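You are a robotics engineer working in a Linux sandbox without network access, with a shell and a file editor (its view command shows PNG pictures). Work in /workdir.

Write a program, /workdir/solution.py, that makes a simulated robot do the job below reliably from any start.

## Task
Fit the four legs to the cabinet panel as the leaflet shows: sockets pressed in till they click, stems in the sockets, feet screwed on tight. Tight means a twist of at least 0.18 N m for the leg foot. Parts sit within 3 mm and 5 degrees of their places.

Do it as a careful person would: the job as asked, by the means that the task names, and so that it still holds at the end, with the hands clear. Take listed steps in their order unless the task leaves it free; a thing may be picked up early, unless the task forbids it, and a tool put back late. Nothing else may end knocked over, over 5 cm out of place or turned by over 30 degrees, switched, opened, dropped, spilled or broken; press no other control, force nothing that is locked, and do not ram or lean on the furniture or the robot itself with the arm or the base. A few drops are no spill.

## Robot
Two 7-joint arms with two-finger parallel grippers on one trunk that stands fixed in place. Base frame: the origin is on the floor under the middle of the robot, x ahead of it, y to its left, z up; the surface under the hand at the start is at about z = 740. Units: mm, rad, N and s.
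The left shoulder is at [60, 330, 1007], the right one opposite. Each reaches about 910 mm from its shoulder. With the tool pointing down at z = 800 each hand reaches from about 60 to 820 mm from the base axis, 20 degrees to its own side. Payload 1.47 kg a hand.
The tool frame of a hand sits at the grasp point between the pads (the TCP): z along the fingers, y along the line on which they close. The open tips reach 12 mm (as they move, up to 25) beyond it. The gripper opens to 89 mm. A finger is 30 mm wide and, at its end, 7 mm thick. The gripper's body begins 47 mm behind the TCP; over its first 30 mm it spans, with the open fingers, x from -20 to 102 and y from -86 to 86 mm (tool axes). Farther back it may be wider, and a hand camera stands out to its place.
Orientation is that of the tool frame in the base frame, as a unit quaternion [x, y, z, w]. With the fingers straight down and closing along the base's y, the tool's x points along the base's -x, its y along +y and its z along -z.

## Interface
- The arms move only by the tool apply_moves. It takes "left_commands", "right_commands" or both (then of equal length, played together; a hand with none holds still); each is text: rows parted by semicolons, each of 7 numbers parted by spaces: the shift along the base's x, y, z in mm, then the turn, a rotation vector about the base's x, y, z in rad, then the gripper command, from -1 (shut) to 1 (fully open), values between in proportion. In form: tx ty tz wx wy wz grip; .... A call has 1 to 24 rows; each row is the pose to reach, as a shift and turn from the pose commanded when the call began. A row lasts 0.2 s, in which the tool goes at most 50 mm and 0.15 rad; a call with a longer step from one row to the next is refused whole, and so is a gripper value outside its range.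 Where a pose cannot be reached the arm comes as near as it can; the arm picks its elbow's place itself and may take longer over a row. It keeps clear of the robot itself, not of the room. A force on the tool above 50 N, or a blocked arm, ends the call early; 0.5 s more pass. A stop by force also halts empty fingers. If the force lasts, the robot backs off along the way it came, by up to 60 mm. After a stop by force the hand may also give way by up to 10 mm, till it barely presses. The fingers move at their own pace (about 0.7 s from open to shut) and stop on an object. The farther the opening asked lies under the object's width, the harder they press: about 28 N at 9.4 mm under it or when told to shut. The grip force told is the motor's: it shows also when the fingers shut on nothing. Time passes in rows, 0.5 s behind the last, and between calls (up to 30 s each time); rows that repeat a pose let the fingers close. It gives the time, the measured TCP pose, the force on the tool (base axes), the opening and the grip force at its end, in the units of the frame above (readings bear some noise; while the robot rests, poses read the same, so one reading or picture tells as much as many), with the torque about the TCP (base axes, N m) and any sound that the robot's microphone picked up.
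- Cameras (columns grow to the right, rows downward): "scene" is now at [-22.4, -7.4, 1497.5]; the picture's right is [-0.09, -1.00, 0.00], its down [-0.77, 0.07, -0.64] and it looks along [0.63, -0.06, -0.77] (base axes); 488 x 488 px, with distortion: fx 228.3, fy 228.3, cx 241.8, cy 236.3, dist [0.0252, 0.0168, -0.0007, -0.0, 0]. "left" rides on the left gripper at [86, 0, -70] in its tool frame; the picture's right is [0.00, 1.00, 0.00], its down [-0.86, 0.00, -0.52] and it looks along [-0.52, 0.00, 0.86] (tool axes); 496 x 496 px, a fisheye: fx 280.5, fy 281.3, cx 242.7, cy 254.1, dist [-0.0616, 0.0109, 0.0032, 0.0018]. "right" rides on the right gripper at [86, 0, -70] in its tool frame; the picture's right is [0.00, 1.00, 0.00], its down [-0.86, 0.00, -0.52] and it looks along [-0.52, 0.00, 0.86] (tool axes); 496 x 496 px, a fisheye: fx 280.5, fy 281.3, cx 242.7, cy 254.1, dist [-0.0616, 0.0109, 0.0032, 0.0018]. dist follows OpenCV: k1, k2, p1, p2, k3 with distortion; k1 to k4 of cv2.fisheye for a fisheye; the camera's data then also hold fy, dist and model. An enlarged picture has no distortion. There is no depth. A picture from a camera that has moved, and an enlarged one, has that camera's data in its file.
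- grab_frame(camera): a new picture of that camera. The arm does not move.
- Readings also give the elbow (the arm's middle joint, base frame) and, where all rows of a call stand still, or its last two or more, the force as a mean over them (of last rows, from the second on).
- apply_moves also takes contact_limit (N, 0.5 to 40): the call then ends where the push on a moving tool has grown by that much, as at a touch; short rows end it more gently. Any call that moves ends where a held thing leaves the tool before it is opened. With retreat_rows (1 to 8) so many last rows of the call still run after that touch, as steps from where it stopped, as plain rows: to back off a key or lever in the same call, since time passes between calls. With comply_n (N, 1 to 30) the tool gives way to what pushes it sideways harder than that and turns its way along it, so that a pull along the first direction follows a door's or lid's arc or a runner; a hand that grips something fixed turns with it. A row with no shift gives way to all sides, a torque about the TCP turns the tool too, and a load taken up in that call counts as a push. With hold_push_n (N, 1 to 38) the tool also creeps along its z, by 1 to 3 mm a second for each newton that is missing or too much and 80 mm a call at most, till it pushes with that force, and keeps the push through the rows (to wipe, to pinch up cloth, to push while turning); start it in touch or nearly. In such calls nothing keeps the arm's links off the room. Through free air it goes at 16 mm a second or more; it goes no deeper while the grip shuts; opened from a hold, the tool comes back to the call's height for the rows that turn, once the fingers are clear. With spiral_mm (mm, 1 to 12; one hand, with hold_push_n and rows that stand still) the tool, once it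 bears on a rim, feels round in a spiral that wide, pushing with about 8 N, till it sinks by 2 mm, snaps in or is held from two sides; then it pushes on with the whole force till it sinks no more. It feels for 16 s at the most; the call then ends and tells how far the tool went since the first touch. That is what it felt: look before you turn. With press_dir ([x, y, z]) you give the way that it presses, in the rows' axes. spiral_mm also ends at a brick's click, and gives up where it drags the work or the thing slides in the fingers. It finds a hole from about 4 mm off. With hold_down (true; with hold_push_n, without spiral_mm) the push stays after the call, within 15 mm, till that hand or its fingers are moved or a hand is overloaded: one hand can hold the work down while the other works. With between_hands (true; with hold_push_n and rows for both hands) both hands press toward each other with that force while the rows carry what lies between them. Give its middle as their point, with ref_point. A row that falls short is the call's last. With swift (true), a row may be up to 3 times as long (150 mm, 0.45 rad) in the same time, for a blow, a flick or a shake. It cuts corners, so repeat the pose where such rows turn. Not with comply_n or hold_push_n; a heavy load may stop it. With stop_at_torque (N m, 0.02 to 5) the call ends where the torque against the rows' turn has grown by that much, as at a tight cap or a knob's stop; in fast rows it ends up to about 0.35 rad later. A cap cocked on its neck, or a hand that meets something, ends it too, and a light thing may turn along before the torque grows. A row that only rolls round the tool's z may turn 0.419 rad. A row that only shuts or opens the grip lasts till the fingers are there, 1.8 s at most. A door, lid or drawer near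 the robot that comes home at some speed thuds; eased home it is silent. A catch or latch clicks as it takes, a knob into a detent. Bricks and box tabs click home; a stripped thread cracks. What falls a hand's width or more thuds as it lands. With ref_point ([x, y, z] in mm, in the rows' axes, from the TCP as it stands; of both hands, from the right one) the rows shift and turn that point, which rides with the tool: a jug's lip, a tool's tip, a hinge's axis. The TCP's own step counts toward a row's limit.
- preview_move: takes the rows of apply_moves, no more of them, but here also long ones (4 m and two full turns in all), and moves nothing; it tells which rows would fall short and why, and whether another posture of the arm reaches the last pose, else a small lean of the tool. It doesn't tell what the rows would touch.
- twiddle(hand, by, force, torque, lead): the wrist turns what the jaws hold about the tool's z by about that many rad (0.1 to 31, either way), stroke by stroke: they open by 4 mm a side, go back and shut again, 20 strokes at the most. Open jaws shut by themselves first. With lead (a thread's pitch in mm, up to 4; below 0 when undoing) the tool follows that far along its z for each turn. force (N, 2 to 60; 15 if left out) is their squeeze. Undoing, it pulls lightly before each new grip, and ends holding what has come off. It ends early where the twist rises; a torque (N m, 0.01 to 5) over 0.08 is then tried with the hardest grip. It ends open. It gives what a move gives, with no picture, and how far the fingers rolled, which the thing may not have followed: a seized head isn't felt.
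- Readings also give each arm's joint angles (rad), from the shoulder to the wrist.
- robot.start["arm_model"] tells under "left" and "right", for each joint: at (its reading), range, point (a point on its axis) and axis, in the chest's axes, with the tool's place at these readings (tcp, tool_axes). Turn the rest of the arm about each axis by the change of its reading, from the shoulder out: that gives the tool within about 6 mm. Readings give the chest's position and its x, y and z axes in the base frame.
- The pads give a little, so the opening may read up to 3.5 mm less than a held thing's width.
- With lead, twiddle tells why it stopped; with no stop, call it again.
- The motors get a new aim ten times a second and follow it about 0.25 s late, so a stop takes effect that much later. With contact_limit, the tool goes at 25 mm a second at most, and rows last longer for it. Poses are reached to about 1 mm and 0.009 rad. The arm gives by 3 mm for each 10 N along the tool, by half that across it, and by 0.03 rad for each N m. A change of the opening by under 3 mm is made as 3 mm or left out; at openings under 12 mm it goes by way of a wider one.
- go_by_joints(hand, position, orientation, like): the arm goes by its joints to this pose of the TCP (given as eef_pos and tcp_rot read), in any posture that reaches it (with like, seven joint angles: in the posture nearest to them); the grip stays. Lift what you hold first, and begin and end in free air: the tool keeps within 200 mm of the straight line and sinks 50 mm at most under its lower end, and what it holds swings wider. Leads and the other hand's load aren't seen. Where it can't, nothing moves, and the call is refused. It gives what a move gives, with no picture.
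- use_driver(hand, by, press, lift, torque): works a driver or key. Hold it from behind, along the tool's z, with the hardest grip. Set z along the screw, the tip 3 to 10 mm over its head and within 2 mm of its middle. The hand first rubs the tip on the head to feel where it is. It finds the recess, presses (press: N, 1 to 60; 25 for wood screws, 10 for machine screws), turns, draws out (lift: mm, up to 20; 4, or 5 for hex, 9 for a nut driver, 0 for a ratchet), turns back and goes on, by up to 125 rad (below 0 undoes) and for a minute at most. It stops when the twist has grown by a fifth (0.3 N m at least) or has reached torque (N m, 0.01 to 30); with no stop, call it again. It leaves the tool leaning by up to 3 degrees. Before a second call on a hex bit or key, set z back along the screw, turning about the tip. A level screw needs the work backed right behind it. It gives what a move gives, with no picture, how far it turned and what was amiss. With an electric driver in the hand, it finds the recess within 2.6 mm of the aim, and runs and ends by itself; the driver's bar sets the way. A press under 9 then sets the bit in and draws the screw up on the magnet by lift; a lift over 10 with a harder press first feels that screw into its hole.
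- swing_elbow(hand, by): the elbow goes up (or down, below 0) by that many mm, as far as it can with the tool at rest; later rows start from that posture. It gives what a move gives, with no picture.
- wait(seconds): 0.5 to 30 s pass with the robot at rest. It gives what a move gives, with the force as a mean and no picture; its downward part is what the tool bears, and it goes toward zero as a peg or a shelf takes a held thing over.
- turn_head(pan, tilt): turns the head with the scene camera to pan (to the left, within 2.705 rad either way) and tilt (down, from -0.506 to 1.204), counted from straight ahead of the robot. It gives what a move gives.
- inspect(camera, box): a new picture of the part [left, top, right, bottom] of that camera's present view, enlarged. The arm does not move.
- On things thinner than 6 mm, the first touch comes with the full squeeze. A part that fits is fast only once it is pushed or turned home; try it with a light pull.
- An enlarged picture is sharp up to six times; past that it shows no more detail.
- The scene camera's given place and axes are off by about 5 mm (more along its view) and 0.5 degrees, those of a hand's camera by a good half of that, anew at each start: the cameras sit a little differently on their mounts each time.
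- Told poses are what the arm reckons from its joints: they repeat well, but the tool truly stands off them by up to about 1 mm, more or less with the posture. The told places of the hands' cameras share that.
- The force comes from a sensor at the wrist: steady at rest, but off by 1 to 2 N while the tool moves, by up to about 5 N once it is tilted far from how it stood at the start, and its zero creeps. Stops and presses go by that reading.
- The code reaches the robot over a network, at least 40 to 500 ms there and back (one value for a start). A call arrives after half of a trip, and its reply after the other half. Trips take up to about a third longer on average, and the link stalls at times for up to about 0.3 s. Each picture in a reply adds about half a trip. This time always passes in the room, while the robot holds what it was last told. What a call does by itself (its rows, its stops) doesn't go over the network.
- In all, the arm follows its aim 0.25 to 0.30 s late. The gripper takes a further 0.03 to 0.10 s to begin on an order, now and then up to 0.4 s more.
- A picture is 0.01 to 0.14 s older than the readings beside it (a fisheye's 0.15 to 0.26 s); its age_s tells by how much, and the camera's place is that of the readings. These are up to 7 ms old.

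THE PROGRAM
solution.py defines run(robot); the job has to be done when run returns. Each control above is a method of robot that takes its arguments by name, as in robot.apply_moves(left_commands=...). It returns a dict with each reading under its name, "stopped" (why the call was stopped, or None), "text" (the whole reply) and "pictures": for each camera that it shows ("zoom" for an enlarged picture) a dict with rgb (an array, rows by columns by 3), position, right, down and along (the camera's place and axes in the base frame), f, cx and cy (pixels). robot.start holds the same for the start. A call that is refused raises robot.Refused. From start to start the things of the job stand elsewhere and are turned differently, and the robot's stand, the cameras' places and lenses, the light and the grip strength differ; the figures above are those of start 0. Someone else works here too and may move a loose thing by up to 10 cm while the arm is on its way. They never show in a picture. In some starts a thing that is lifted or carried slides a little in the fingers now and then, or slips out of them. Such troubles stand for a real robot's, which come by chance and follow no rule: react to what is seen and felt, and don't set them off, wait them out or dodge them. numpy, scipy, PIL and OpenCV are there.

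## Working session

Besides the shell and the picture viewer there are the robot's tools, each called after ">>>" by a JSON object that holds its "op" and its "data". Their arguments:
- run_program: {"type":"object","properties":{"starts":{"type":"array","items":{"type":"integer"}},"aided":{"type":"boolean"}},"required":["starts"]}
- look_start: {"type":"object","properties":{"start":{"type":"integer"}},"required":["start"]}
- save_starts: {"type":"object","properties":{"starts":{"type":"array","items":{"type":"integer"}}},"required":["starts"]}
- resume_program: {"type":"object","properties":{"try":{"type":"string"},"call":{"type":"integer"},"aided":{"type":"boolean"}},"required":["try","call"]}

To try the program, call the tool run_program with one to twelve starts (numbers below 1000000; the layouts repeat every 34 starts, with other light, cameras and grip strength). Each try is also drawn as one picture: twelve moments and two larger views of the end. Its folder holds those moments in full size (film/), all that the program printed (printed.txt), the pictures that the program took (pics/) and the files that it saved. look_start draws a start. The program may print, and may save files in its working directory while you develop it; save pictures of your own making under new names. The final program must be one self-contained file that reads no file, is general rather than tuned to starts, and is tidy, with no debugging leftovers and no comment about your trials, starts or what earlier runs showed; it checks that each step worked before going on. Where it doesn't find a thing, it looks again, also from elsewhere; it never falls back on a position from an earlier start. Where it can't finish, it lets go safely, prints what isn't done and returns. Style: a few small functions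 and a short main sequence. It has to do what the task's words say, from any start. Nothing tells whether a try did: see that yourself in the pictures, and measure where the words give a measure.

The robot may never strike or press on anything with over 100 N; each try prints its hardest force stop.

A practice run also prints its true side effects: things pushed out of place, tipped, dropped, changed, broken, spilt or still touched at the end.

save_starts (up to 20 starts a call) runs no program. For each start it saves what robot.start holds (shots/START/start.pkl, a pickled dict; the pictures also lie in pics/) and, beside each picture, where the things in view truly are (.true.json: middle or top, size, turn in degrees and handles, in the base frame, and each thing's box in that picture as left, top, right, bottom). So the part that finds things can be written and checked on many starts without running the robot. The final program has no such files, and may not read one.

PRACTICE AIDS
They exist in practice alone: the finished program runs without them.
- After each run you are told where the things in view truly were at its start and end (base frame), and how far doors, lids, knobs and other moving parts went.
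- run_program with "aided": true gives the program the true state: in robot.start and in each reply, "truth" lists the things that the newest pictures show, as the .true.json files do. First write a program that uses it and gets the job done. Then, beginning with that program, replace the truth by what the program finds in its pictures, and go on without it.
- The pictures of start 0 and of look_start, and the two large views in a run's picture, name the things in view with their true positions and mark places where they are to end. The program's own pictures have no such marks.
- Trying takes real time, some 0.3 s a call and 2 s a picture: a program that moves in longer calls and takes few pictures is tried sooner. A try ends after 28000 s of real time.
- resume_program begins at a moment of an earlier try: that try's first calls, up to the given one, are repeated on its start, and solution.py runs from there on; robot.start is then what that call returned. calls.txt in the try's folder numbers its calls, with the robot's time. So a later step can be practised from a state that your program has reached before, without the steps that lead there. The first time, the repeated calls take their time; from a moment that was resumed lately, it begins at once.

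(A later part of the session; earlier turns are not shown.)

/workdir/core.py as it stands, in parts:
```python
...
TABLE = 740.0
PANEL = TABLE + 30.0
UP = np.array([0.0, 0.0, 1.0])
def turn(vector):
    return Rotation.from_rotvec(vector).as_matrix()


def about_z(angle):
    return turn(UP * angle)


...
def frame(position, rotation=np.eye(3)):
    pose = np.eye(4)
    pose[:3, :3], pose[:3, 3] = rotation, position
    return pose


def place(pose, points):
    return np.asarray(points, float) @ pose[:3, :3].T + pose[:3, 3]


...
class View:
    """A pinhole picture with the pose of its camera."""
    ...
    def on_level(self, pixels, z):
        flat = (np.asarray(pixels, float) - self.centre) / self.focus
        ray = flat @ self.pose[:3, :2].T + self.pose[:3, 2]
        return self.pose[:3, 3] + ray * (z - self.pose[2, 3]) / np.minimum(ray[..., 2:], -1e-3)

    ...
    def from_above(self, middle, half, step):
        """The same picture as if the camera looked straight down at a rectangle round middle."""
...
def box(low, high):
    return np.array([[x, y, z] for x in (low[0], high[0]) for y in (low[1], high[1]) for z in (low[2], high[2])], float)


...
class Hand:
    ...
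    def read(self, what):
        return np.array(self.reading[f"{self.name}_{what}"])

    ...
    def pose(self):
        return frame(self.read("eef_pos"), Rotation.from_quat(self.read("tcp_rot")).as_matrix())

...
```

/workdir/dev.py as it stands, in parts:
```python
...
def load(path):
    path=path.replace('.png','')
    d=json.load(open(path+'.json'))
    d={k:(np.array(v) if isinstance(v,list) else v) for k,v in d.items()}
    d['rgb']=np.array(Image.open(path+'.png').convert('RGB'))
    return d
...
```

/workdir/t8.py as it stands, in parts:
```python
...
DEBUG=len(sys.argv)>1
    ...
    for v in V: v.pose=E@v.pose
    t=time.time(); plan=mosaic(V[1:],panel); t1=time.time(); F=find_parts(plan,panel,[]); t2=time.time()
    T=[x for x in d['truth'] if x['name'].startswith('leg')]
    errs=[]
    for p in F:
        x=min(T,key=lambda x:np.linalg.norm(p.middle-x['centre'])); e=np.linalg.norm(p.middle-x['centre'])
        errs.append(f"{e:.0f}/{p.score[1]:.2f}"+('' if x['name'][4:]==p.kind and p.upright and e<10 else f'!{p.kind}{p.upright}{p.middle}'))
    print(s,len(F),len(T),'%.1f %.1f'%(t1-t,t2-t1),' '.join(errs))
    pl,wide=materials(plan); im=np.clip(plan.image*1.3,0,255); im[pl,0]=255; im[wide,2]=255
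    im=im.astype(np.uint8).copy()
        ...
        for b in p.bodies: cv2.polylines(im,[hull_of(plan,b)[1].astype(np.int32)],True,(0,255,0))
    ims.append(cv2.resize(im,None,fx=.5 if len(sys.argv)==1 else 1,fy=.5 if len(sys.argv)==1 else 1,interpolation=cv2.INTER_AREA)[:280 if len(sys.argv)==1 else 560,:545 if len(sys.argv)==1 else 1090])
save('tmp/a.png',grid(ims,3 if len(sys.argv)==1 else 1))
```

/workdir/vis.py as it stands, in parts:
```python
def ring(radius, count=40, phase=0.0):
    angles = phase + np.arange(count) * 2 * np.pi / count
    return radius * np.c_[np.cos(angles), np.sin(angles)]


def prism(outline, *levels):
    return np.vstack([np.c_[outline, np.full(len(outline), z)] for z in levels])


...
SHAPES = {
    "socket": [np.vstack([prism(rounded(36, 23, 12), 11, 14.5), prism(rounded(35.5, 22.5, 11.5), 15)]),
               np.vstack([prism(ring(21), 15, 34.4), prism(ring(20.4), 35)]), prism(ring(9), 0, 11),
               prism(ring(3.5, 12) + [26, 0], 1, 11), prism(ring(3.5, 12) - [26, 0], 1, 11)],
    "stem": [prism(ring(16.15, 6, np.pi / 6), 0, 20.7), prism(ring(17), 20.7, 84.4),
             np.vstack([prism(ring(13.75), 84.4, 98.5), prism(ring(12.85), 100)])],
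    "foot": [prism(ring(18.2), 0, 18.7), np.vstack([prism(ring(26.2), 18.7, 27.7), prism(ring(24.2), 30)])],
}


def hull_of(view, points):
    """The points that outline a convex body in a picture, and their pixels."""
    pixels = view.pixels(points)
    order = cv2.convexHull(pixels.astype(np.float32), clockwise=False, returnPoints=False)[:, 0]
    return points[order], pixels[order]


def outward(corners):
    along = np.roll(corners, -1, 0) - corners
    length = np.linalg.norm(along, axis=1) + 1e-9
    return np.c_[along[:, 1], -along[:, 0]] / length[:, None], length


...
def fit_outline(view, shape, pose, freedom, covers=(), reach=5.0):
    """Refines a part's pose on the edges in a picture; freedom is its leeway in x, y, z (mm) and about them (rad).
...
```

View /workdir/tmp/a.png

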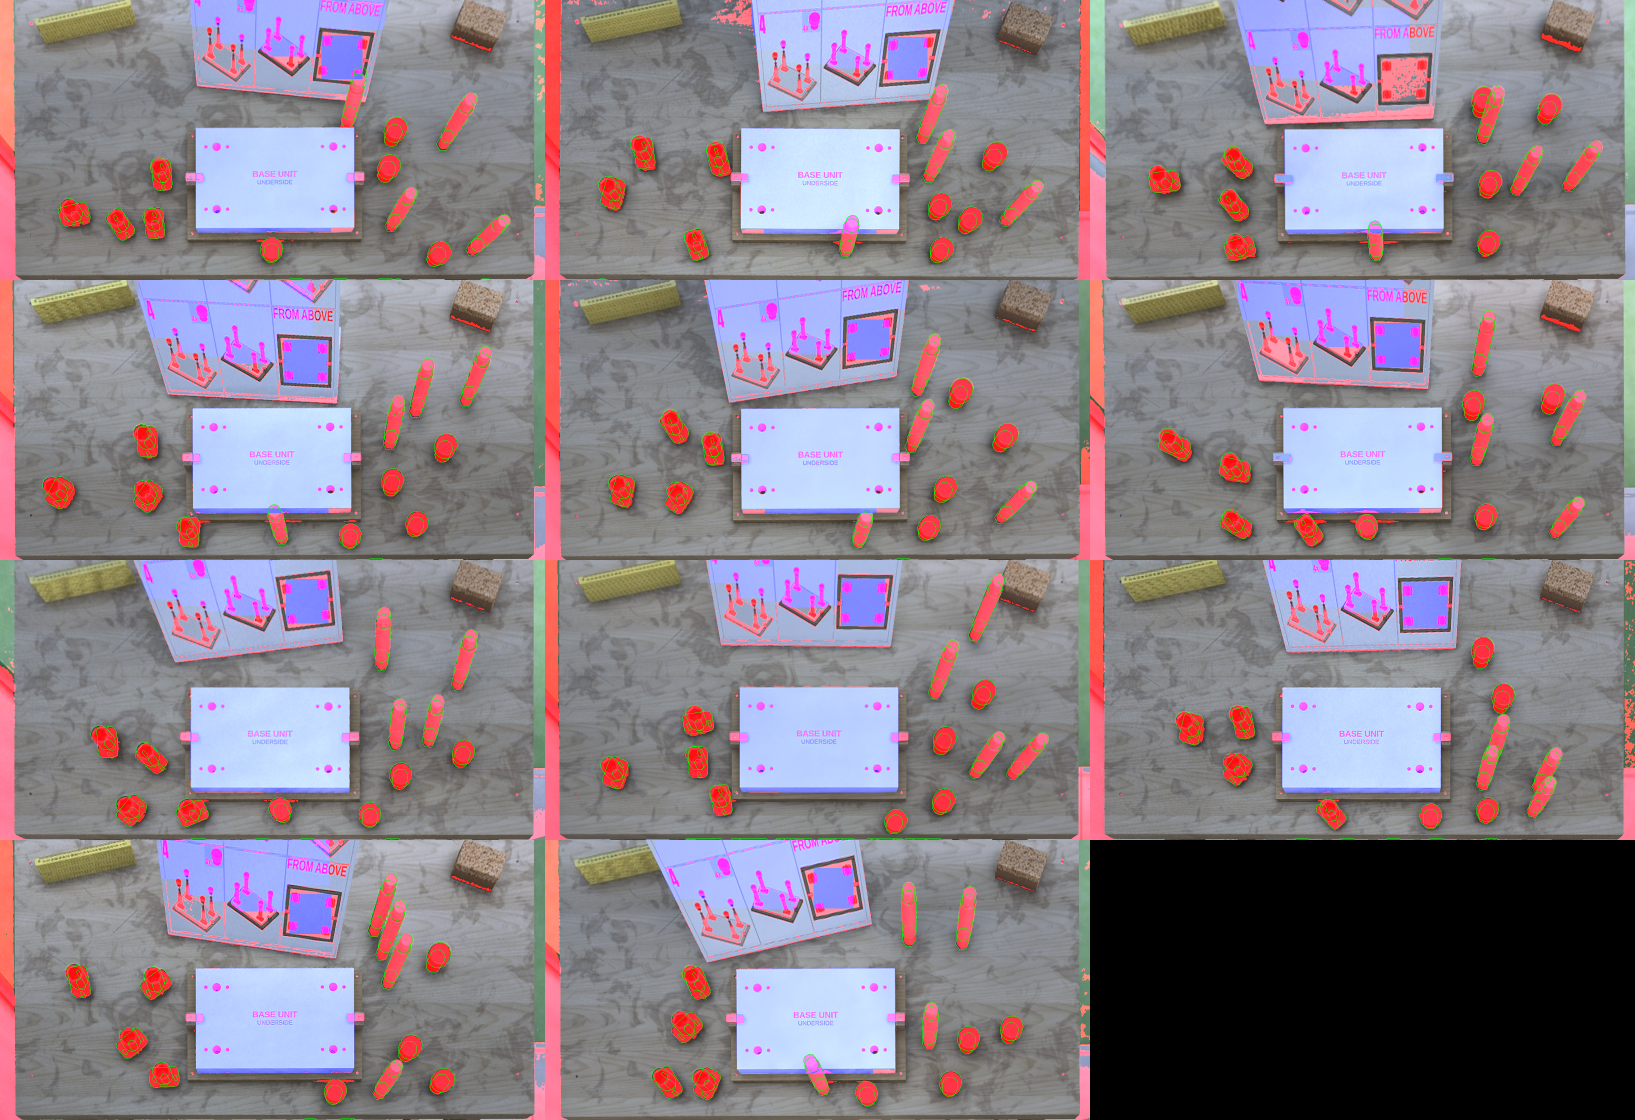

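```bash
cd /workdir && python3 - <<'E'
s=open('vis.py').read()
s=s.replace('''prism(ring(24.2), 30)])],
}''','''prism(ring(24.2), 30)])],
    "leaflet": [box([-210, -1, 0], [210, 1, 297])],
}
HEIGHT = {kind: np.vstack(shape)[:, 2].max() for kind, shape in SHAPES.items()}''')
open('vis.py','w').write(s)
E
cat > det.py <<'E'

STEP = 1.25
BENCH = box([-212, -615, -30], [440, 615, -30])
SLAB = box([-120, -190, -18], [120, 190, 0])
RESTS = [("socket", 0, range(0, 180, 15)), ("stem", 0, [0]), ("foot", 0, [0]),
         ("socket", 180, range(0, 180, 15)), ("stem", 90, range(0, 360, 15)), ("foot", 180, [0])]


class Part:
    def __init__(self, kind, pose):
        self.kind, self.pose = kind, pose

    @property
    def bodies(self):
        return [place(self.pose, body) for body in SHAPES[self.kind]]

    @property
    def middle(self):
        return place(self.pose, UP * HEIGHT[self.kind] / 2)

    @property
    def upright(self):
        return self.pose[2, 2] > 0.95


def level_at(panel, point):
    """The height of whatever a loose part would stand on there."""
    inside = np.abs(place(np.linalg.inv(panel), point)[:2]) < SLAB[-1, :2]
    return PANEL if inside.all() else TABLE


def paint(view, bodies, grow=0):
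    mask = np.zeros(view.image.shape[:2], np.uint8)
    for body in bodies:
        cv2.fillConvexPoly(mask, np.round(hull_of(view, body)[1] * 16).astype(np.int32), 1, shift=4)
    return cv2.dilate(mask, np.ones((2 * grow + 1,) * 2, np.uint8)) > 0


def mosaic(views, panel):
    """Pictures from one place joined into a plan of the bench, in which wood is grey of level 100."""
    bench = place(panel, BENCH)
    total, weights = 0.0, 1e-6
    for view in views:
        plan = view.from_above(bench.mean(0), np.ptp(bench, axis=0)[:2] / 2 + 15, STEP)
        pixels = view.pixels(plan.on_level(plan.grid(), TABLE))
        weight = np.maximum(np.minimum(pixels, np.array(view.image.shape[1::-1]) - 1 - pixels).min(2), 0)[..., None]
        colours = plan.image[(weight[..., 0] > 0) & paint(plan, [bench])] + 4
        tint = colours[:, 2] / colours[:, 0]
        wood = np.median(colours[tint < 1.15 * np.percentile(tint, 20)], axis=0)
        total, weights = total + weight * (plan.image + 4) * 100 / wood, weights + weight
    plan.image = np.where(weights > 1e-3, total / weights, 100).astype(np.float32)
    return plan


def not_wood(plan):
    colour = cv2.GaussianBlur(plan.image, (0, 0), 0.8)
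    light = colour.mean(2)
    return (colour[..., 2] > 1.14 * colour[..., 0]) | (light < 42), light


def resting(kind, axes, pixel, view, panel):
    """A part with these axes at rest on the bench or the panel, with its middle at a pixel."""
    middle = axes[:, 2] * HEIGHT[kind] / 2
    rise = middle[2] - (np.vstack(SHAPES[kind]) @ axes[2]).min()
    level = level_at(panel, view.on_level(pixel, PANEL + rise))
    return Part(kind, frame(view.on_level(pixel, level + rise) - middle, axes))


def best_match(plan, panel, evidence, spot, kind, tip, yaws):
    """The part, tipped and turned so (degrees), that covers a spot and most of the evidence round it."""
    half, matches = int(max(HEIGHT[kind], 60) / STEP), []
    window = View(np.zeros((2 * half + 1,) * 2), plan.pose, plan.focus, plan.centre - spot + half)
    around = cv2.getRectSubPix(evidence.astype(np.float32), (4 * half + 1,) * 2, tuple(map(float, spot)))
    for yaw in yaws:
        axes = about_z(np.radians(yaw)) @ turn([np.radians(tip), 0, 0])
        stencil = paint(window, resting(kind, axes, spot, plan, panel).bodies).astype(np.float32)
        _, gain, _, at = cv2.minMaxLoc(cv2.matchTemplate(around, stencil, cv2.TM_CCORR) * stencil[::-1, ::-1])
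        matches.append((gain, resting(kind, axes, spot + at - half, plan, panel)))
    return max(matches, key=lambda match: match[0])


def find_leaflet(plan, panel):
    foreign, light = not_wood(plan)
    evidence = np.where(foreign, light > 75, -1) * (paint(plan, [place(panel, BENCH)]) & ~paint(plan, [place(panel, SLAB)]))
    spot = plan.pixels(place(panel, [300, 0, 100]))
    leaflet = best_match(plan, panel, evidence, spot, "leaflet", 25, range(60, 121, 4))[1]
    leaflet.pose, _, good = fit_outline(plan, SHAPES["leaflet"], leaflet.pose, [20, 20, 0, 0, 0, 0.1], reach=10)
    leaflet.good = good.mean()
    return leaflet


def plastic_in(plan, pale):
    """Where a plan shows the parts' plastic: off the wood's colour, or darker than the pale things behind it."""
    foreign, light = not_wood(plan)
    white = cv2.morphologyEx(light, cv2.MORPH_CLOSE, np.ones((75, 75), np.uint8))
    return foreign & (light < np.where(paint(plan, pale, 2), 0.75 * white, 135))


def find_parts(plan, panel, leaflet, known):
    """Explains the plastic in a plan by loose parts, from the camera outward."""
    evidence = np.where(plastic_in(plan, [place(panel, SLAB)] + leaflet.bodies), 1, -2) * paint(plan, [place(panel, BENCH)])
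    covers, found = [body for part in known for body in part.bodies], []
    evidence[paint(plan, covers, 2)] = 0
    untried = cv2.blur(1.0 * (evidence > 0), (15, 15)) > 0.9
    untried &= ~paint(plan, leaflet.bodies)
    grid = plan.grid()
    while untried.any():
        spot = grid[untried][np.linalg.norm(grid[untried] - plan.centre, axis=1).argmin()]
        untried[untried] = np.linalg.norm(grid[untried] - spot, axis=1) > 15 / STEP
        matches = [best_match(plan, panel, evidence, spot, *rest) for rest in RESTS]
        best, least = None, 250
        for gain, part in matches:
            if gain > max(0.6 * max(match[0] for match in matches), least):
                part.pose, _, good = fit_outline(plan, SHAPES[part.kind], part.pose, [10, 10, 0, 0, 0, 0.2], covers, 5)
                share = good.sum() / (len(good) + 1)
                score = evidence[paint(plan, part.bodies)].sum() * share ** 2
                if DEBUG: print(spot, part.kind, part.upright, int(gain), round(share, 2), int(score))
                if share > 0.65 and score > least:
                    best, least = part, score
                    part.score = score, share
        if best:
            found.append(best)
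            covers += best.bodies
            evidence[paint(plan, best.bodies)] = 0
            untried &= ~paint(plan, best.bodies, 4)
    return found
E
python3 - <<'E'
s=open('/workdir/t8.py').read()
s=s.replace("F=find_parts(plan,panel,[])","LF=find_leaflet(plan,panel); t1=time.time(); F=find_parts(plan,panel,LF,[])")
s=s.replace("pl,wide=materials(plan); im=np.clip(plan.image*1.3,0,255); im[pl,0]=255; im[wide,2]=255","pl=plastic_in(plan,[place(panel,SLAB)]+LF.bodies); im=np.clip(plan.image*1.3,0,255); im[pl,0]=255; print('   leaflet',LF.pose[:3,3]-panel[:3,3],LF.middle,'%.0f %.2f'%(np.degrees(np.arctan2(LF.pose[1,0],LF.pose[0,0])),LF.good))")
s=s.replace("    for p in F:\n        for b","    for p in F+[LF]:\n        for b")
open('/workdir/t8.py','w').write(s)
E
python3 t8.py
```

```text
0 11 12 0.5 2.8 0/0.94 1/0.97 1/0.97 1/0.97 0/0.85 1/0.97 2/0.98 2/0.89 2/0.97 1/0.98 1/0.94
   leaflet [236.08 -17.05 -29.58] [913.88 -72.6  875.01] 84 0.90
2 12 12 0.5 2.9 2/0.87 1/0.97 3/0.97 3/0.97 4/0.97 1/0.94 3/0.93 2/0.98 5/0.93 1/0.98 4/0.97 4/0.98
   leaflet [211.13 -68.57 -29.58] [ 887.24 -114.    875.01] 94 0.88
4 12 12 0.5 1.6 1/0.95 3/0.97 2/0.94 3/0.97 2/0.94 2/0.89 2/0.91 3/0.87 3/0.93 2/0.96 3/0.96 4/0.95
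   leaflet [180.26  37.47 -29.58] [858.68  90.26 875.01] 92 0.53
5 12 12 0.5 1.6 2/0.97 1/0.85 2/0.97 1/0.88 2/0.97 1/0.98 2/0.96 3/0.97 2/0.97 1/0.98 1/0.98 3/0.96
   leaflet [180.84  50.89 -29.58] [859.74 200.21 875.01] 89 0.43
7 12 12 0.5 1.9 1/0.86 2/0.97 2/0.98 2/0.97 1/0.97 3/0.93 2/0.87 1/0.85 2/0.98 2/0.98 1/0.91 2/0.98
   leaflet [199.17  18.77 -29.58] [875.83 -21.56 875.01] 99 0.87
9 12 12 0.5 1.6 1/0.97 2/0.89 2/0.97 3/0.98 1/0.97 1/0.89 1/0.98 2/0.98 2/0.94 3/0.98 1/0.98 2/0.88
   leaflet [211.01  50.69 -29.58] [889.25 148.11 875.01] 87 0.84
10 12 12 0.5 1.9 1/0.97 1/0.94 1/0.97 1/0.87 1/0.97 1/0.89 1/0.87 1/0.98 1/0.98 1/0.84 1/0.91 1/0.98
   leaflet [241.91  36.   -29.58] [919.05 293.11 875.01] 97 0.82
11 12 12 0.5 1.8 1/0.97 1/0.89 0/0.97 1/0.97 0/0.91 1/0.97 1/0.98 1/0.98 0/0.88 1/0.94 1/0.98 0/0.93
   leaflet [256.97  32.43 -29.58] [934.68  32.01 875.01] 89 0.88
15 12 12 0.5 1.9 2/0.97 2/0.97 2/0.97 2/0.92 2/0.96 2/0.98 2/0.97 2/0.98 1/0.97 1/0.98 1/0.98 1/0.98
   leaflet [246.61 -19.27 -29.58] [923.07 133.   875.01] 91 0.90
16 12 12 0.4 1.8 1/0.94 1/0.98 2/0.98 2/0.97 2/0.98 2/0.97 1/0.98 1/0.89 1/0.96 2/0.86 2/0.98 2/0.96
   leaflet [205.63  55.03 -29.58] [883.18  -4.3  875.01] 82 0.89
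19 12 12 0.5 1.8 2/0.94 2/0.97 1/0.98 3/0.98 2/0.97 4/0.97 1/0.98 2/0.98 2/0.98 3/0.83 3/0.97 2/0.98
   leaflet [215.73  75.18 -29.58] [892.33 340.92 875.01] 103 0.84Traceback (most recent call last):
  File "/workdir/t8.py", line 29, in <module>
    save('tmp/a.png',grid(ims,3 if len(sys.argv)==1 else 1))
                     ~~~~^^^^^^^^^^^^^^^^^^^^^^^^^^^^^^^^^^
  File "<string>", line 17, in grid
    return _nx.concatenate(arrs, 1, dtype=dtype, casting=casting)
           ~~~~~~~~~~~~~~~^^^^^^^^^^^^^^^^^^^^^^^^^^^^^^^^^^^^^^^
ValueError: all the input array dimensions except for the concatenation axis must match exactly, but along dimension 0, the array at index 0 has size 274 and the array at index 1 has size 276
```

View /workdir/tmp/a.png

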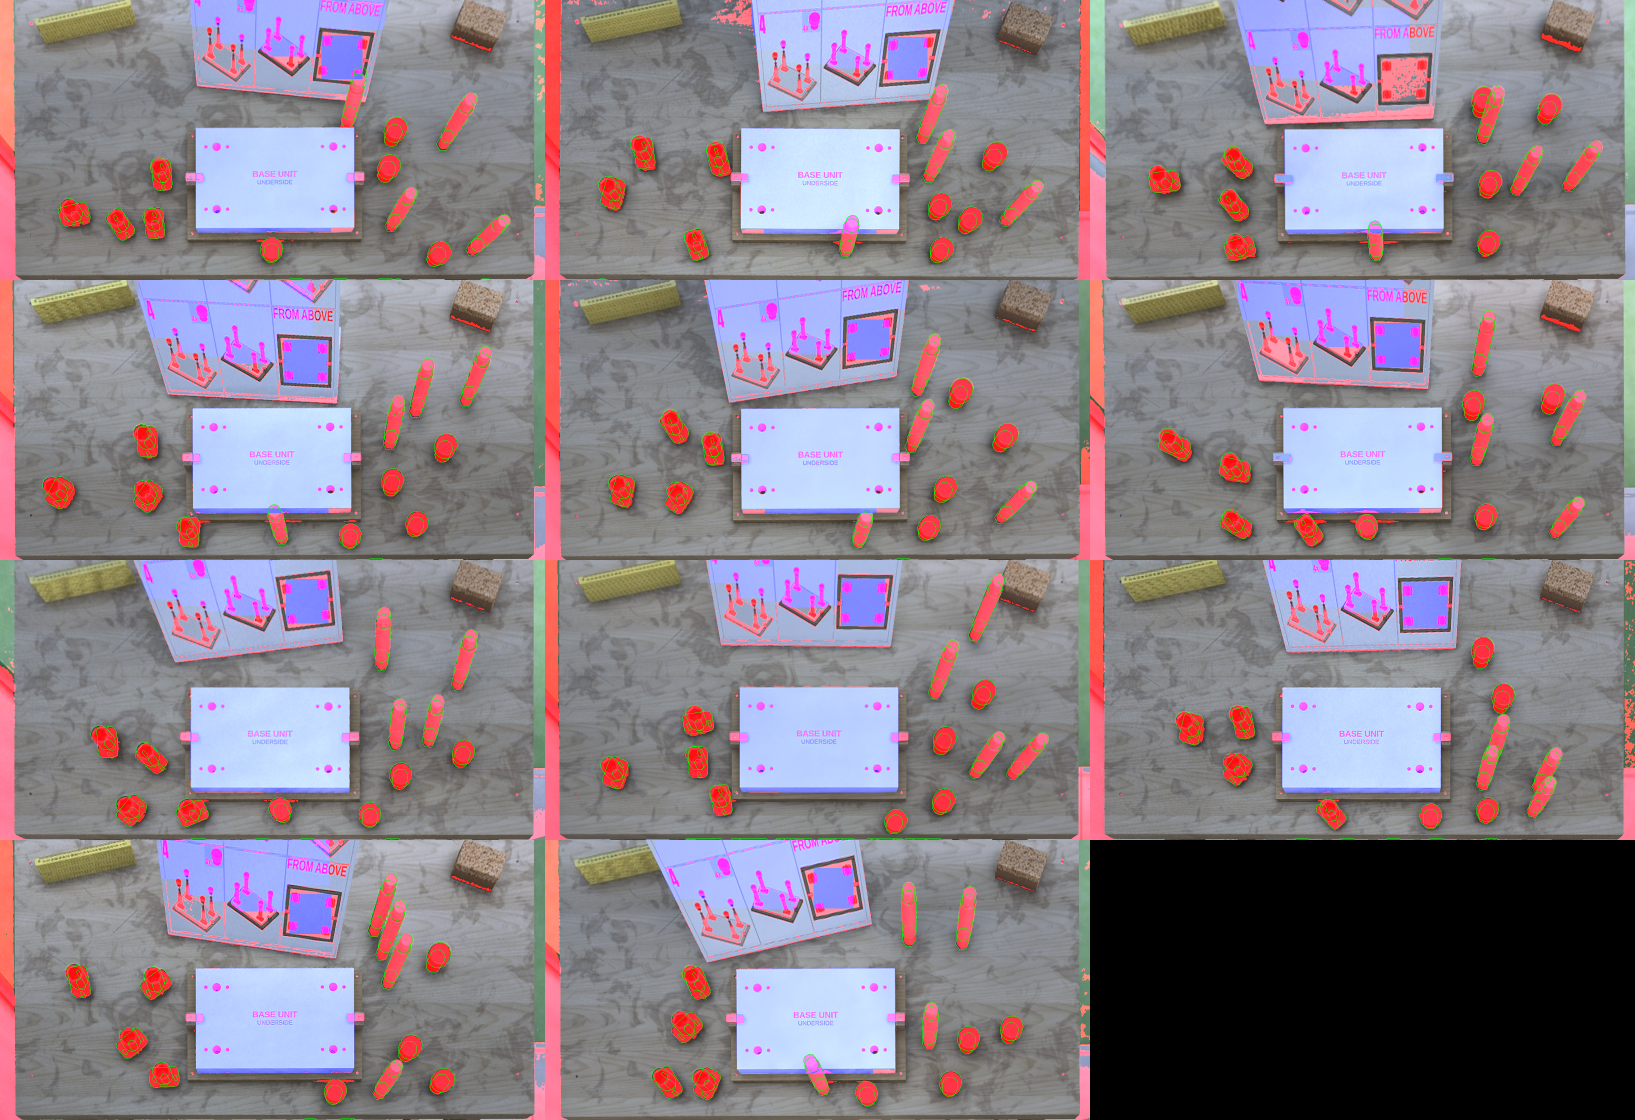

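```bash
cd /workdir && sed -i "s/\[:280 if len(sys.argv)==1 else 560,:545 if len(sys.argv)==1 else 1090\]/[:270 if len(sys.argv)==1 else 540,:500 if len(sys.argv)==1 else 1000]/" t8.py && python3 t8.py 0 5 | grep -v "^\[" ; python3 t8.py 0 | tail -22; python3 t8.py 0 5 >/dev/null
```

```text
0 11 12 0.6 3.2 0/0.94 1/0.97 1/0.97 1/0.97 0/0.85 1/0.97 2/0.98 2/0.89 2/0.97 1/0.98 1/0.94
   leaflet [236.08 -17.05 -29.58] [913.88 -72.6  875.01] 84 0.90
5 12 12 0.6 1.9 2/0.97 1/0.85 2/0.97 1/0.88 2/0.97 1/0.98 2/0.96 3/0.97 2/0.97 1/0.98 1/0.98 3/0.96
   leaflet [180.84  50.89 -29.58] [859.74 200.21 875.01] 89 0.43
[128 429] socket True 2362 0.98 2172
[898 489] stem True 2432 0.89 1791
[898 489] stem False 2403 0.73 1346
[721 345] foot True 1751 0.98 1624
[735 273] socket True 1152 0.37 127
[735 273] foot True 1912 0.98 1778
[645 236] stem True 1203 0.61 492
[645 236] stem False 1801 0.44 358
[657 235] stem True 1103 0.62 506
[657 235] stem False 1786 0.44 358
[646 224] stem False 1991 0.44 358
[658 223] stem False 1990 0.44 358
[651 213] stem False 1981 0.44 358
[665 213] stem False 1979 0.44 358
[658 203] stem False 1976 0.44 358
[840 278] stem True 3189 0.94 2618
[840 278] stem False 2671 0.55 815
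[669 198] stem False 1960 0.44 358
[653 192] stem True 1382 0.62 506
[653 192] stem False 1951 0.44 358
0 11 12 0.5 3.2 0/0.94 1/0.97 1/0.97 1/0.97 0/0.85 1/0.97 2/0.98 2/0.89 2/0.97 1/0.98 1/0.94
   leaflet [236.08 -17.05 -29.58] [913.88 -72.6  875.01] 84 0.90
```

View /workdir/tmp/a.png

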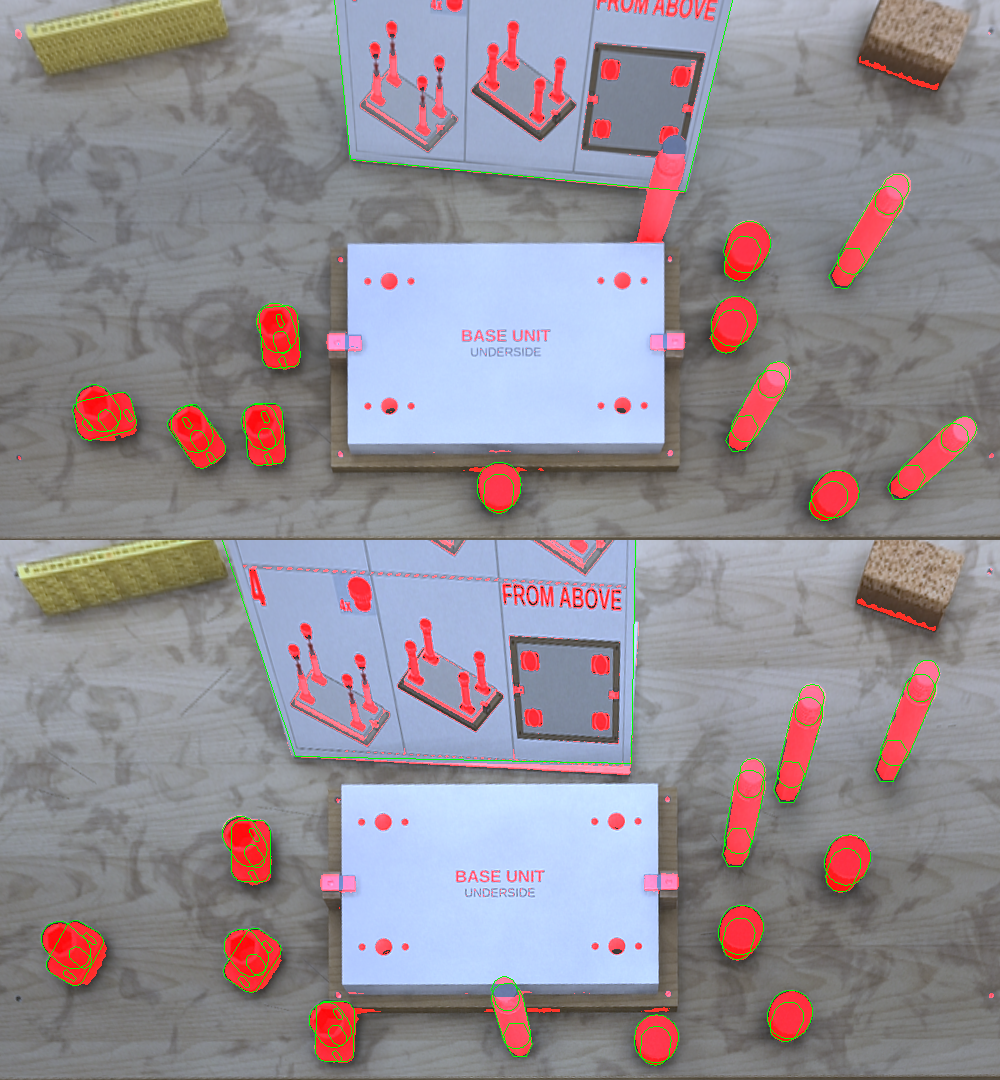

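```bash
cd /workdir && python3 - <<'E'
s=open('det.py').read()
s=s.replace("level = level_at(panel, view.on_level(pixel, PANEL + rise))","level = PANEL if beyond_panel(panel, view.on_level(pixel, PANEL + rise)) < -12 else TABLE")
s=s.replace('''def level_at(panel, point):
    """The height of whatever a loose part would stand on there."""
    inside = np.abs(place(np.linalg.inv(panel), point)[:2]) < SLAB[-1, :2]
    return PANEL if inside.all() else TABLE
''','''def beyond_panel(panel, point):
    """How far outside the panel's edge a point lies."""
    return (np.abs(place(np.linalg.inv(panel), point)[:2]) - SLAB[-1, :2]).max()


def in_front(view, part, panel, others):
    """The bodies that may hide some of a part."""
    bodies = [body for other in others if other is not part for body in other.bodies]
    bodies += [place(panel, SLAB)] * int(beyond_panel(panel, part.middle) > 0)
    away = lambda point: np.linalg.norm(point[:2] - view.pose[:2, 3])
    return [body for body in bodies if away(body.mean(0)) < away(part.middle)]
''')
s=s.replace('''    return foreign & (light < np.where(paint(plan, pale, 2), 0.75 * white, 135))''','''    return np.where(foreign & (light < np.where(pale, 0.85 * white, 135)), 1.0, np.where(pale, -0.3, -2.0))''')
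s=s.replace('''evidence = np.where(plastic_in(plan, [place(panel, SLAB)] + leaflet.bodies), 1, -2) * paint(plan, [place(panel, BENCH)])
    covers, found = [body for part in known for body in part.bodies], []
    evidence[paint(plan, covers, 2)] = 0''','''evidence = plastic_in(plan, paint(plan, [place(panel, SLAB)] + leaflet.bodies, 2)) * paint(plan, [place(panel, BENCH)])
    evidence[paint(plan, [body for part in known for body in part.bodies], 2)] = 0
    found = []''')
s=s.replace("[10, 10, 0, 0, 0, 0.2], covers, 5)","[10, 10, 0, 0, 0, 0.2], in_front(plan, part, panel, known + found), 5)")
s=s.replace("            covers += best.bodies\n","")
open('det.py','w').write(s)
s=open('t8.py').read()
s=s.replace("pl=plastic_in(plan,[place(panel,SLAB)]+LF.bodies)","pl=plastic_in(plan,paint(plan,[place(panel,SLAB)]+LF.bodies,2))>0").replace("print('   leaflet'","0 and print('   leaflet'")
open('t8.py','w').write(s)
E
python3 t8.py;  python3 t8.py 0 | tail -7
```

```text
0 12 12 0.6 2.4 0/0.94 1/0.97 1/0.97 1/0.97 0/0.85 1/0.97 2/0.98 2/0.89 2/0.97 1/0.98 9/0.68 1/0.94
2 12 12 0.6 3.7 2/0.87 1/0.97 3/0.97 3/0.97 4/0.97 1/0.94 3/0.93 2/0.98 5/0.93 1/0.98 4/0.97 4/0.98
4 12 12 0.6 2.5 1/0.95 3/0.97 2/0.94 3/0.97 2/0.94 2/0.89 2/0.91 3/0.87 3/0.93 2/0.96 3/0.96 4/0.95
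5 12 12 0.6 2.3 2/0.97 1/0.85 2/0.97 1/0.88 2/0.97 1/0.98 2/0.96 3/0.97 2/0.97 1/0.98 1/0.98 3/0.96
7 12 12 0.5 2.5 1/0.86 2/0.97 2/0.98 2/0.97 1/0.97 3/0.93 2/0.87 1/0.85 2/0.98 2/0.98 1/0.91 2/0.98
9 12 12 0.6 2.0 1/0.97 2/0.89 2/0.97 3/0.98 1/0.97 1/0.89 1/0.98 2/0.98 2/0.94 3/0.98 1/0.98 2/0.88
10 12 12 0.6 2.6 1/0.97 1/0.94 1/0.97 1/0.87 1/0.97 1/0.89 1/0.87 1/0.98 1/0.98 1/0.84 1/0.91 1/0.98
11 12 12 0.6 2.2 1/0.97 1/0.89 0/0.97 1/0.97 0/0.91 1/0.97 1/0.98 1/0.98 0/0.88 1/0.94 1/0.98 0/0.93
15 12 12 0.5 2.3 2/0.97 2/0.97 2/0.97 2/0.92 2/0.96 2/0.98 2/0.97 2/0.98 1/0.97 1/0.98 1/0.98 1/0.98
16 12 12 0.6 2.3 1/0.94 1/0.98 2/0.98 2/0.97 2/0.98 2/0.97 1/0.98 1/0.89 1/0.96 2/0.86 2/0.98 2/0.96
19 12 12 0.6 2.2 2/0.94 2/0.97 1/0.98 3/0.98 2/0.97 4/0.97 1/0.98 2/0.98 2/0.98 3/0.83 3/0.97 2/0.98
[735 273] socket True 1152 0.37 127
[735 273] foot True 1912 0.98 1778
[645 236] stem True 2564 0.68 1208
[645 236] stem False 2442 0.49 584
[840 278] stem True 3189 0.94 2618
[840 278] stem False 2671 0.55 815
0 12 12 0.5 2.4 0/0.94 1/0.97 1/0.97 1/0.97 0/0.85 1/0.97 2/0.98 2/0.89 2/0.97 1/0.98 9/0.68 1/0.94
```

```bash
cd /workdir && sed -n '/^def holes_in/,$p' runs/008_start5/solution.py | sed -n '18,200p'; python3 - <<'E'
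import pickle,numpy as np
for s in (0,3,8,19):
    d=pickle.load(open(f'shots/{s}/start.pkl','rb'))
    print(d['chest position'],d['arm_model']['left']['point'][0],d['arm_model']['left']['range'], d['head pan, tilt'])
print(d.keys()); print(d['arm_model']['left'])
E
```

```text
import pickle
np.set_printoptions(precision=2, suppress=True, linewidth=200)
def show(h, tag=''):
    r = h.reading; n = h.name
    extra = [l for l in r['text'].split('\n') if not l.startswith(('left_', 'right_', 'left j', 'right j', 'chest', 'head', 't:', 'truth'))]
    R = h.pose[:3, :3] @ np.diag([-1, 1, -1])
    print(tag, n[0], 't', r['t'], r[n + '_eef_pos'], 'ypr', Rotation.from_matrix(R).as_euler('zyx', degrees=True).round(1), 'q7', r[n + '_joint angles'][6], 'F', r[n + '_contact_force'], 'M', r[n + '_moment'], 'gap', r[n + '_finger_gap'], r[n + '_grip_force'], 'stop', r['stopped'], extra)
def pack(v): return dict(image=v.image.astype(np.uint8), pose=v.pose, focus=v.focus, centre=v.centre)

def run(robot):
    L, R = Hand(robot, 'left'), Hand(robot, 'right')
    scene = Camera(robot, 'scene')
    data = dict(scene=[], left=[], right=[], parts=[])
    def park(h):
        h.rest(0.5)
        h.move(frame([200, 620 * h.side, 1030], tool_axes(h.side * 2.2))); show(h, 'park')
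    park(L); park(R)
    robot.grab_frame(camera='scene')
    sp = camera_pose(scene.lens)
    ahead = sp[:3, 3] + sp[:3, 2] * 620 / sp[0, 2] * 1.04
    y0 = ahead[1]
    v = scene.picture(sp, box([440, y0 - 260, PANEL], [800, y0 + 260, PANEL])); data['scene'].append(pack(v))
    H = holes_in(v, np.array([620, y0, PANEL]), (200, 280), 0.8)
    big = H[H[:, 2] > 8]
    print('y0', y0, 'big', big.round(1).tolist(), len(H))
    C = np.r_[(big[:, :2].max(0) + big[:, :2].min(0)) / 2, PANEL]
    print('C', C)
    for a, b in ((-630, -190), (-220, 220), (190, 630)):
        v = scene.picture(sp, box([400, C[1] + a, TABLE], [950, C[1] + b, TABLE + 100])); data['scene'].append(pack(v))
    truth = robot.grab_frame(camera='scene')['truth']
    data['truth'] = truth; data['C'] = C
    for h in (L, R):
        h.rest(0.5)
        own = C + CORNERS[CORNERS[:, 1] * h.side > 0]
        mid = own.mean(0) + [-40, 0, 0]
        az = np.arctan2(*(mid - h.shoulder)[1::-1])
        for rel, z in ((60, 950), (140, 950), (220, 950), (300, 950), (180, 880), (60, 880)):
            h.move(frame([mid[0], mid[1], z], tool_axes(az + h.side * np.radians(rel))))
            v = h.look(C + HOLES[HOLES[:, 1] * h.side > 0] * 1.0 + np.array([[[20, 12, 0]], [[-20, -12, 0]]]).reshape(2, 1, 3)[0] * 0) if False else h.look(np.vstack([box(c - [25, 45, 0], c + [25, 45, 0]) for c in own]))
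            show(h, 'cal')
            data[h.name].append(dict(pack(v), tool=h.pose))
        h.move(frame([mid[0], mid[1], 960], h.pose[:3, :3]))
        for t in truth:
            P = np.array(t['centre'])
            if t['name'].startswith('leg') and (P[1] > C[1] + 50) == (h is L):
                out = P - h.shoulder; az = np.arctan2(out[1], out[0]); far = np.hypot(*out[:2])
                z = 905 if 'stem' in t['name'] else 880
                if far < 690: goal = frame([P[0], P[1], z], tool_axes(az + h.side * np.radians(70 if P[0] < 560 else 130)))
                else:
                    lean = min(0.75, (far - 660) / 230)
                    goal = frame([P[0], P[1], z], tool_axes(az + np.pi, lean * np.array([np.sin(az), -np.cos(az)])))
                if P[0] > 800 and abs(P[1] - C[1]) < 290: continue
                h.move(goal)
                r = 60 if 'stem' not in t['name'] else 45
                v = h.look(box(np.r_[P[:2] - r, TABLE], np.r_[P[:2] + r, 2 * P[2] - TABLE])); show(h, t['name'])
                data['parts'].append(dict(pack(v), tool=h.pose, hand=h.name, thing=t))
        h.move(frame([500, h.side * 330, 1000], tool_axes(h.side * 2.0)))
        park(h)
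    pickle.dump(data, open('data.pkl', 'wb'))
[0.0, 0.1, 1007.1] [60.0, 330.0, 0.0] [[-3.05433, 3.05433], [-2.02458, 2.05949], [-3.05433, 3.05433], [-0.05236, 3.15905], [-3.05433, 3.05433], [-1.65806, 3.10669], [-3.05433, 3.05433]] [-0.093, 0.881]
[0.0, 0.1, 1007.2] [60.0, 330.0, 0.0] [[-3.05433, 3.05433], [-2.02458, 2.05949], [-3.05433, 3.05433], [-0.05236, 3.15905], [-3.05433, 3.05433], [-1.65806, 3.10669], [-3.05433, 3.05433]] [-0.052, 0.906]
[-0.1, 0.1, 1007.1] [60.0, 330.0, 0.0] [[-3.05433, 3.05433], [-2.02458, 2.05949], [-3.05433, 3.05433], [-0.05236, 3.15905], [-3.05433, 3.05433], [-1.65806, 3.10669], [-3.05433, 3.05433]] [-0.023, 0.88]
[-0.1, -0.1, 1006.9] [60.0, 330.0, 0.0] [[-3.05433, 3.05433], [-2.02458, 2.05949], [-3.05433, 3.05433], [-0.05236, 3.15905], [-3.05433, 3.05433], [-1.65806, 3.10669], [-3.05433, 3.05433]] [0.281, 0.829]
dict_keys(['stopped', 'text', 't', 'left_eef_pos', 'left_tcp_rot', 'left_contact_force', 'left_moment', 'left_finger_gap', 'left_grip_force', 'left_joint angles', 'left_elbow', 'right_eef_pos', 'right_tcp_rot', 'right_contact_force', 'right_moment', 'right_finger_gap', 'right_grip_force', 'right_joint angles', 'right_elbow', 'chest position', 'chest axes', 'head pan, tilt', 'pictures', 'arm_model'])
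{'at': [-0.65781, -0.35133, 0.37542, 2.27224, 0.13544, 1.20114, 2.78939], 'range': [[-3.05433, 3.05433], [-2.02458, 2.05949], [-3.05433, 3.05433], [-0.05236, 3.15905], [-3.05433, 3.05433], [-1.65806, 3.10669], [-3.05433, 3.05433]], 'point': [[60.0, 330.0, 0.0], [60.0, 330.0, 0.0], [-19.8, 268.3, 275.1], [28.3, 281.1, 291.9], [357.6, 391.2, 239.7], [357.6, 391.2, 239.7], [428.9, 417.5, 142.7]], 'axis': [[0.0, 0.0, -1.0], [-0.6114, 0.7913, 0.0], [0.2724, 0.2104, -0.9389], [-0.2965, 0.9467, 0.1262], [-0.875, -0.3222, 0.3614], [-0.3454, 0.9384, 0.0003], [0.0002, -0.0002, 1.0]], 'slides': [False, False, False, False, False, False, False], 'tcp': [428.9, 417.6, -7.1], 'tool_axes': [[-1.0, -0.0004, 0.0002], [-0.0004, 1.0, 0.0002], [-0.0002, 0.0002, -1.0]]}
```

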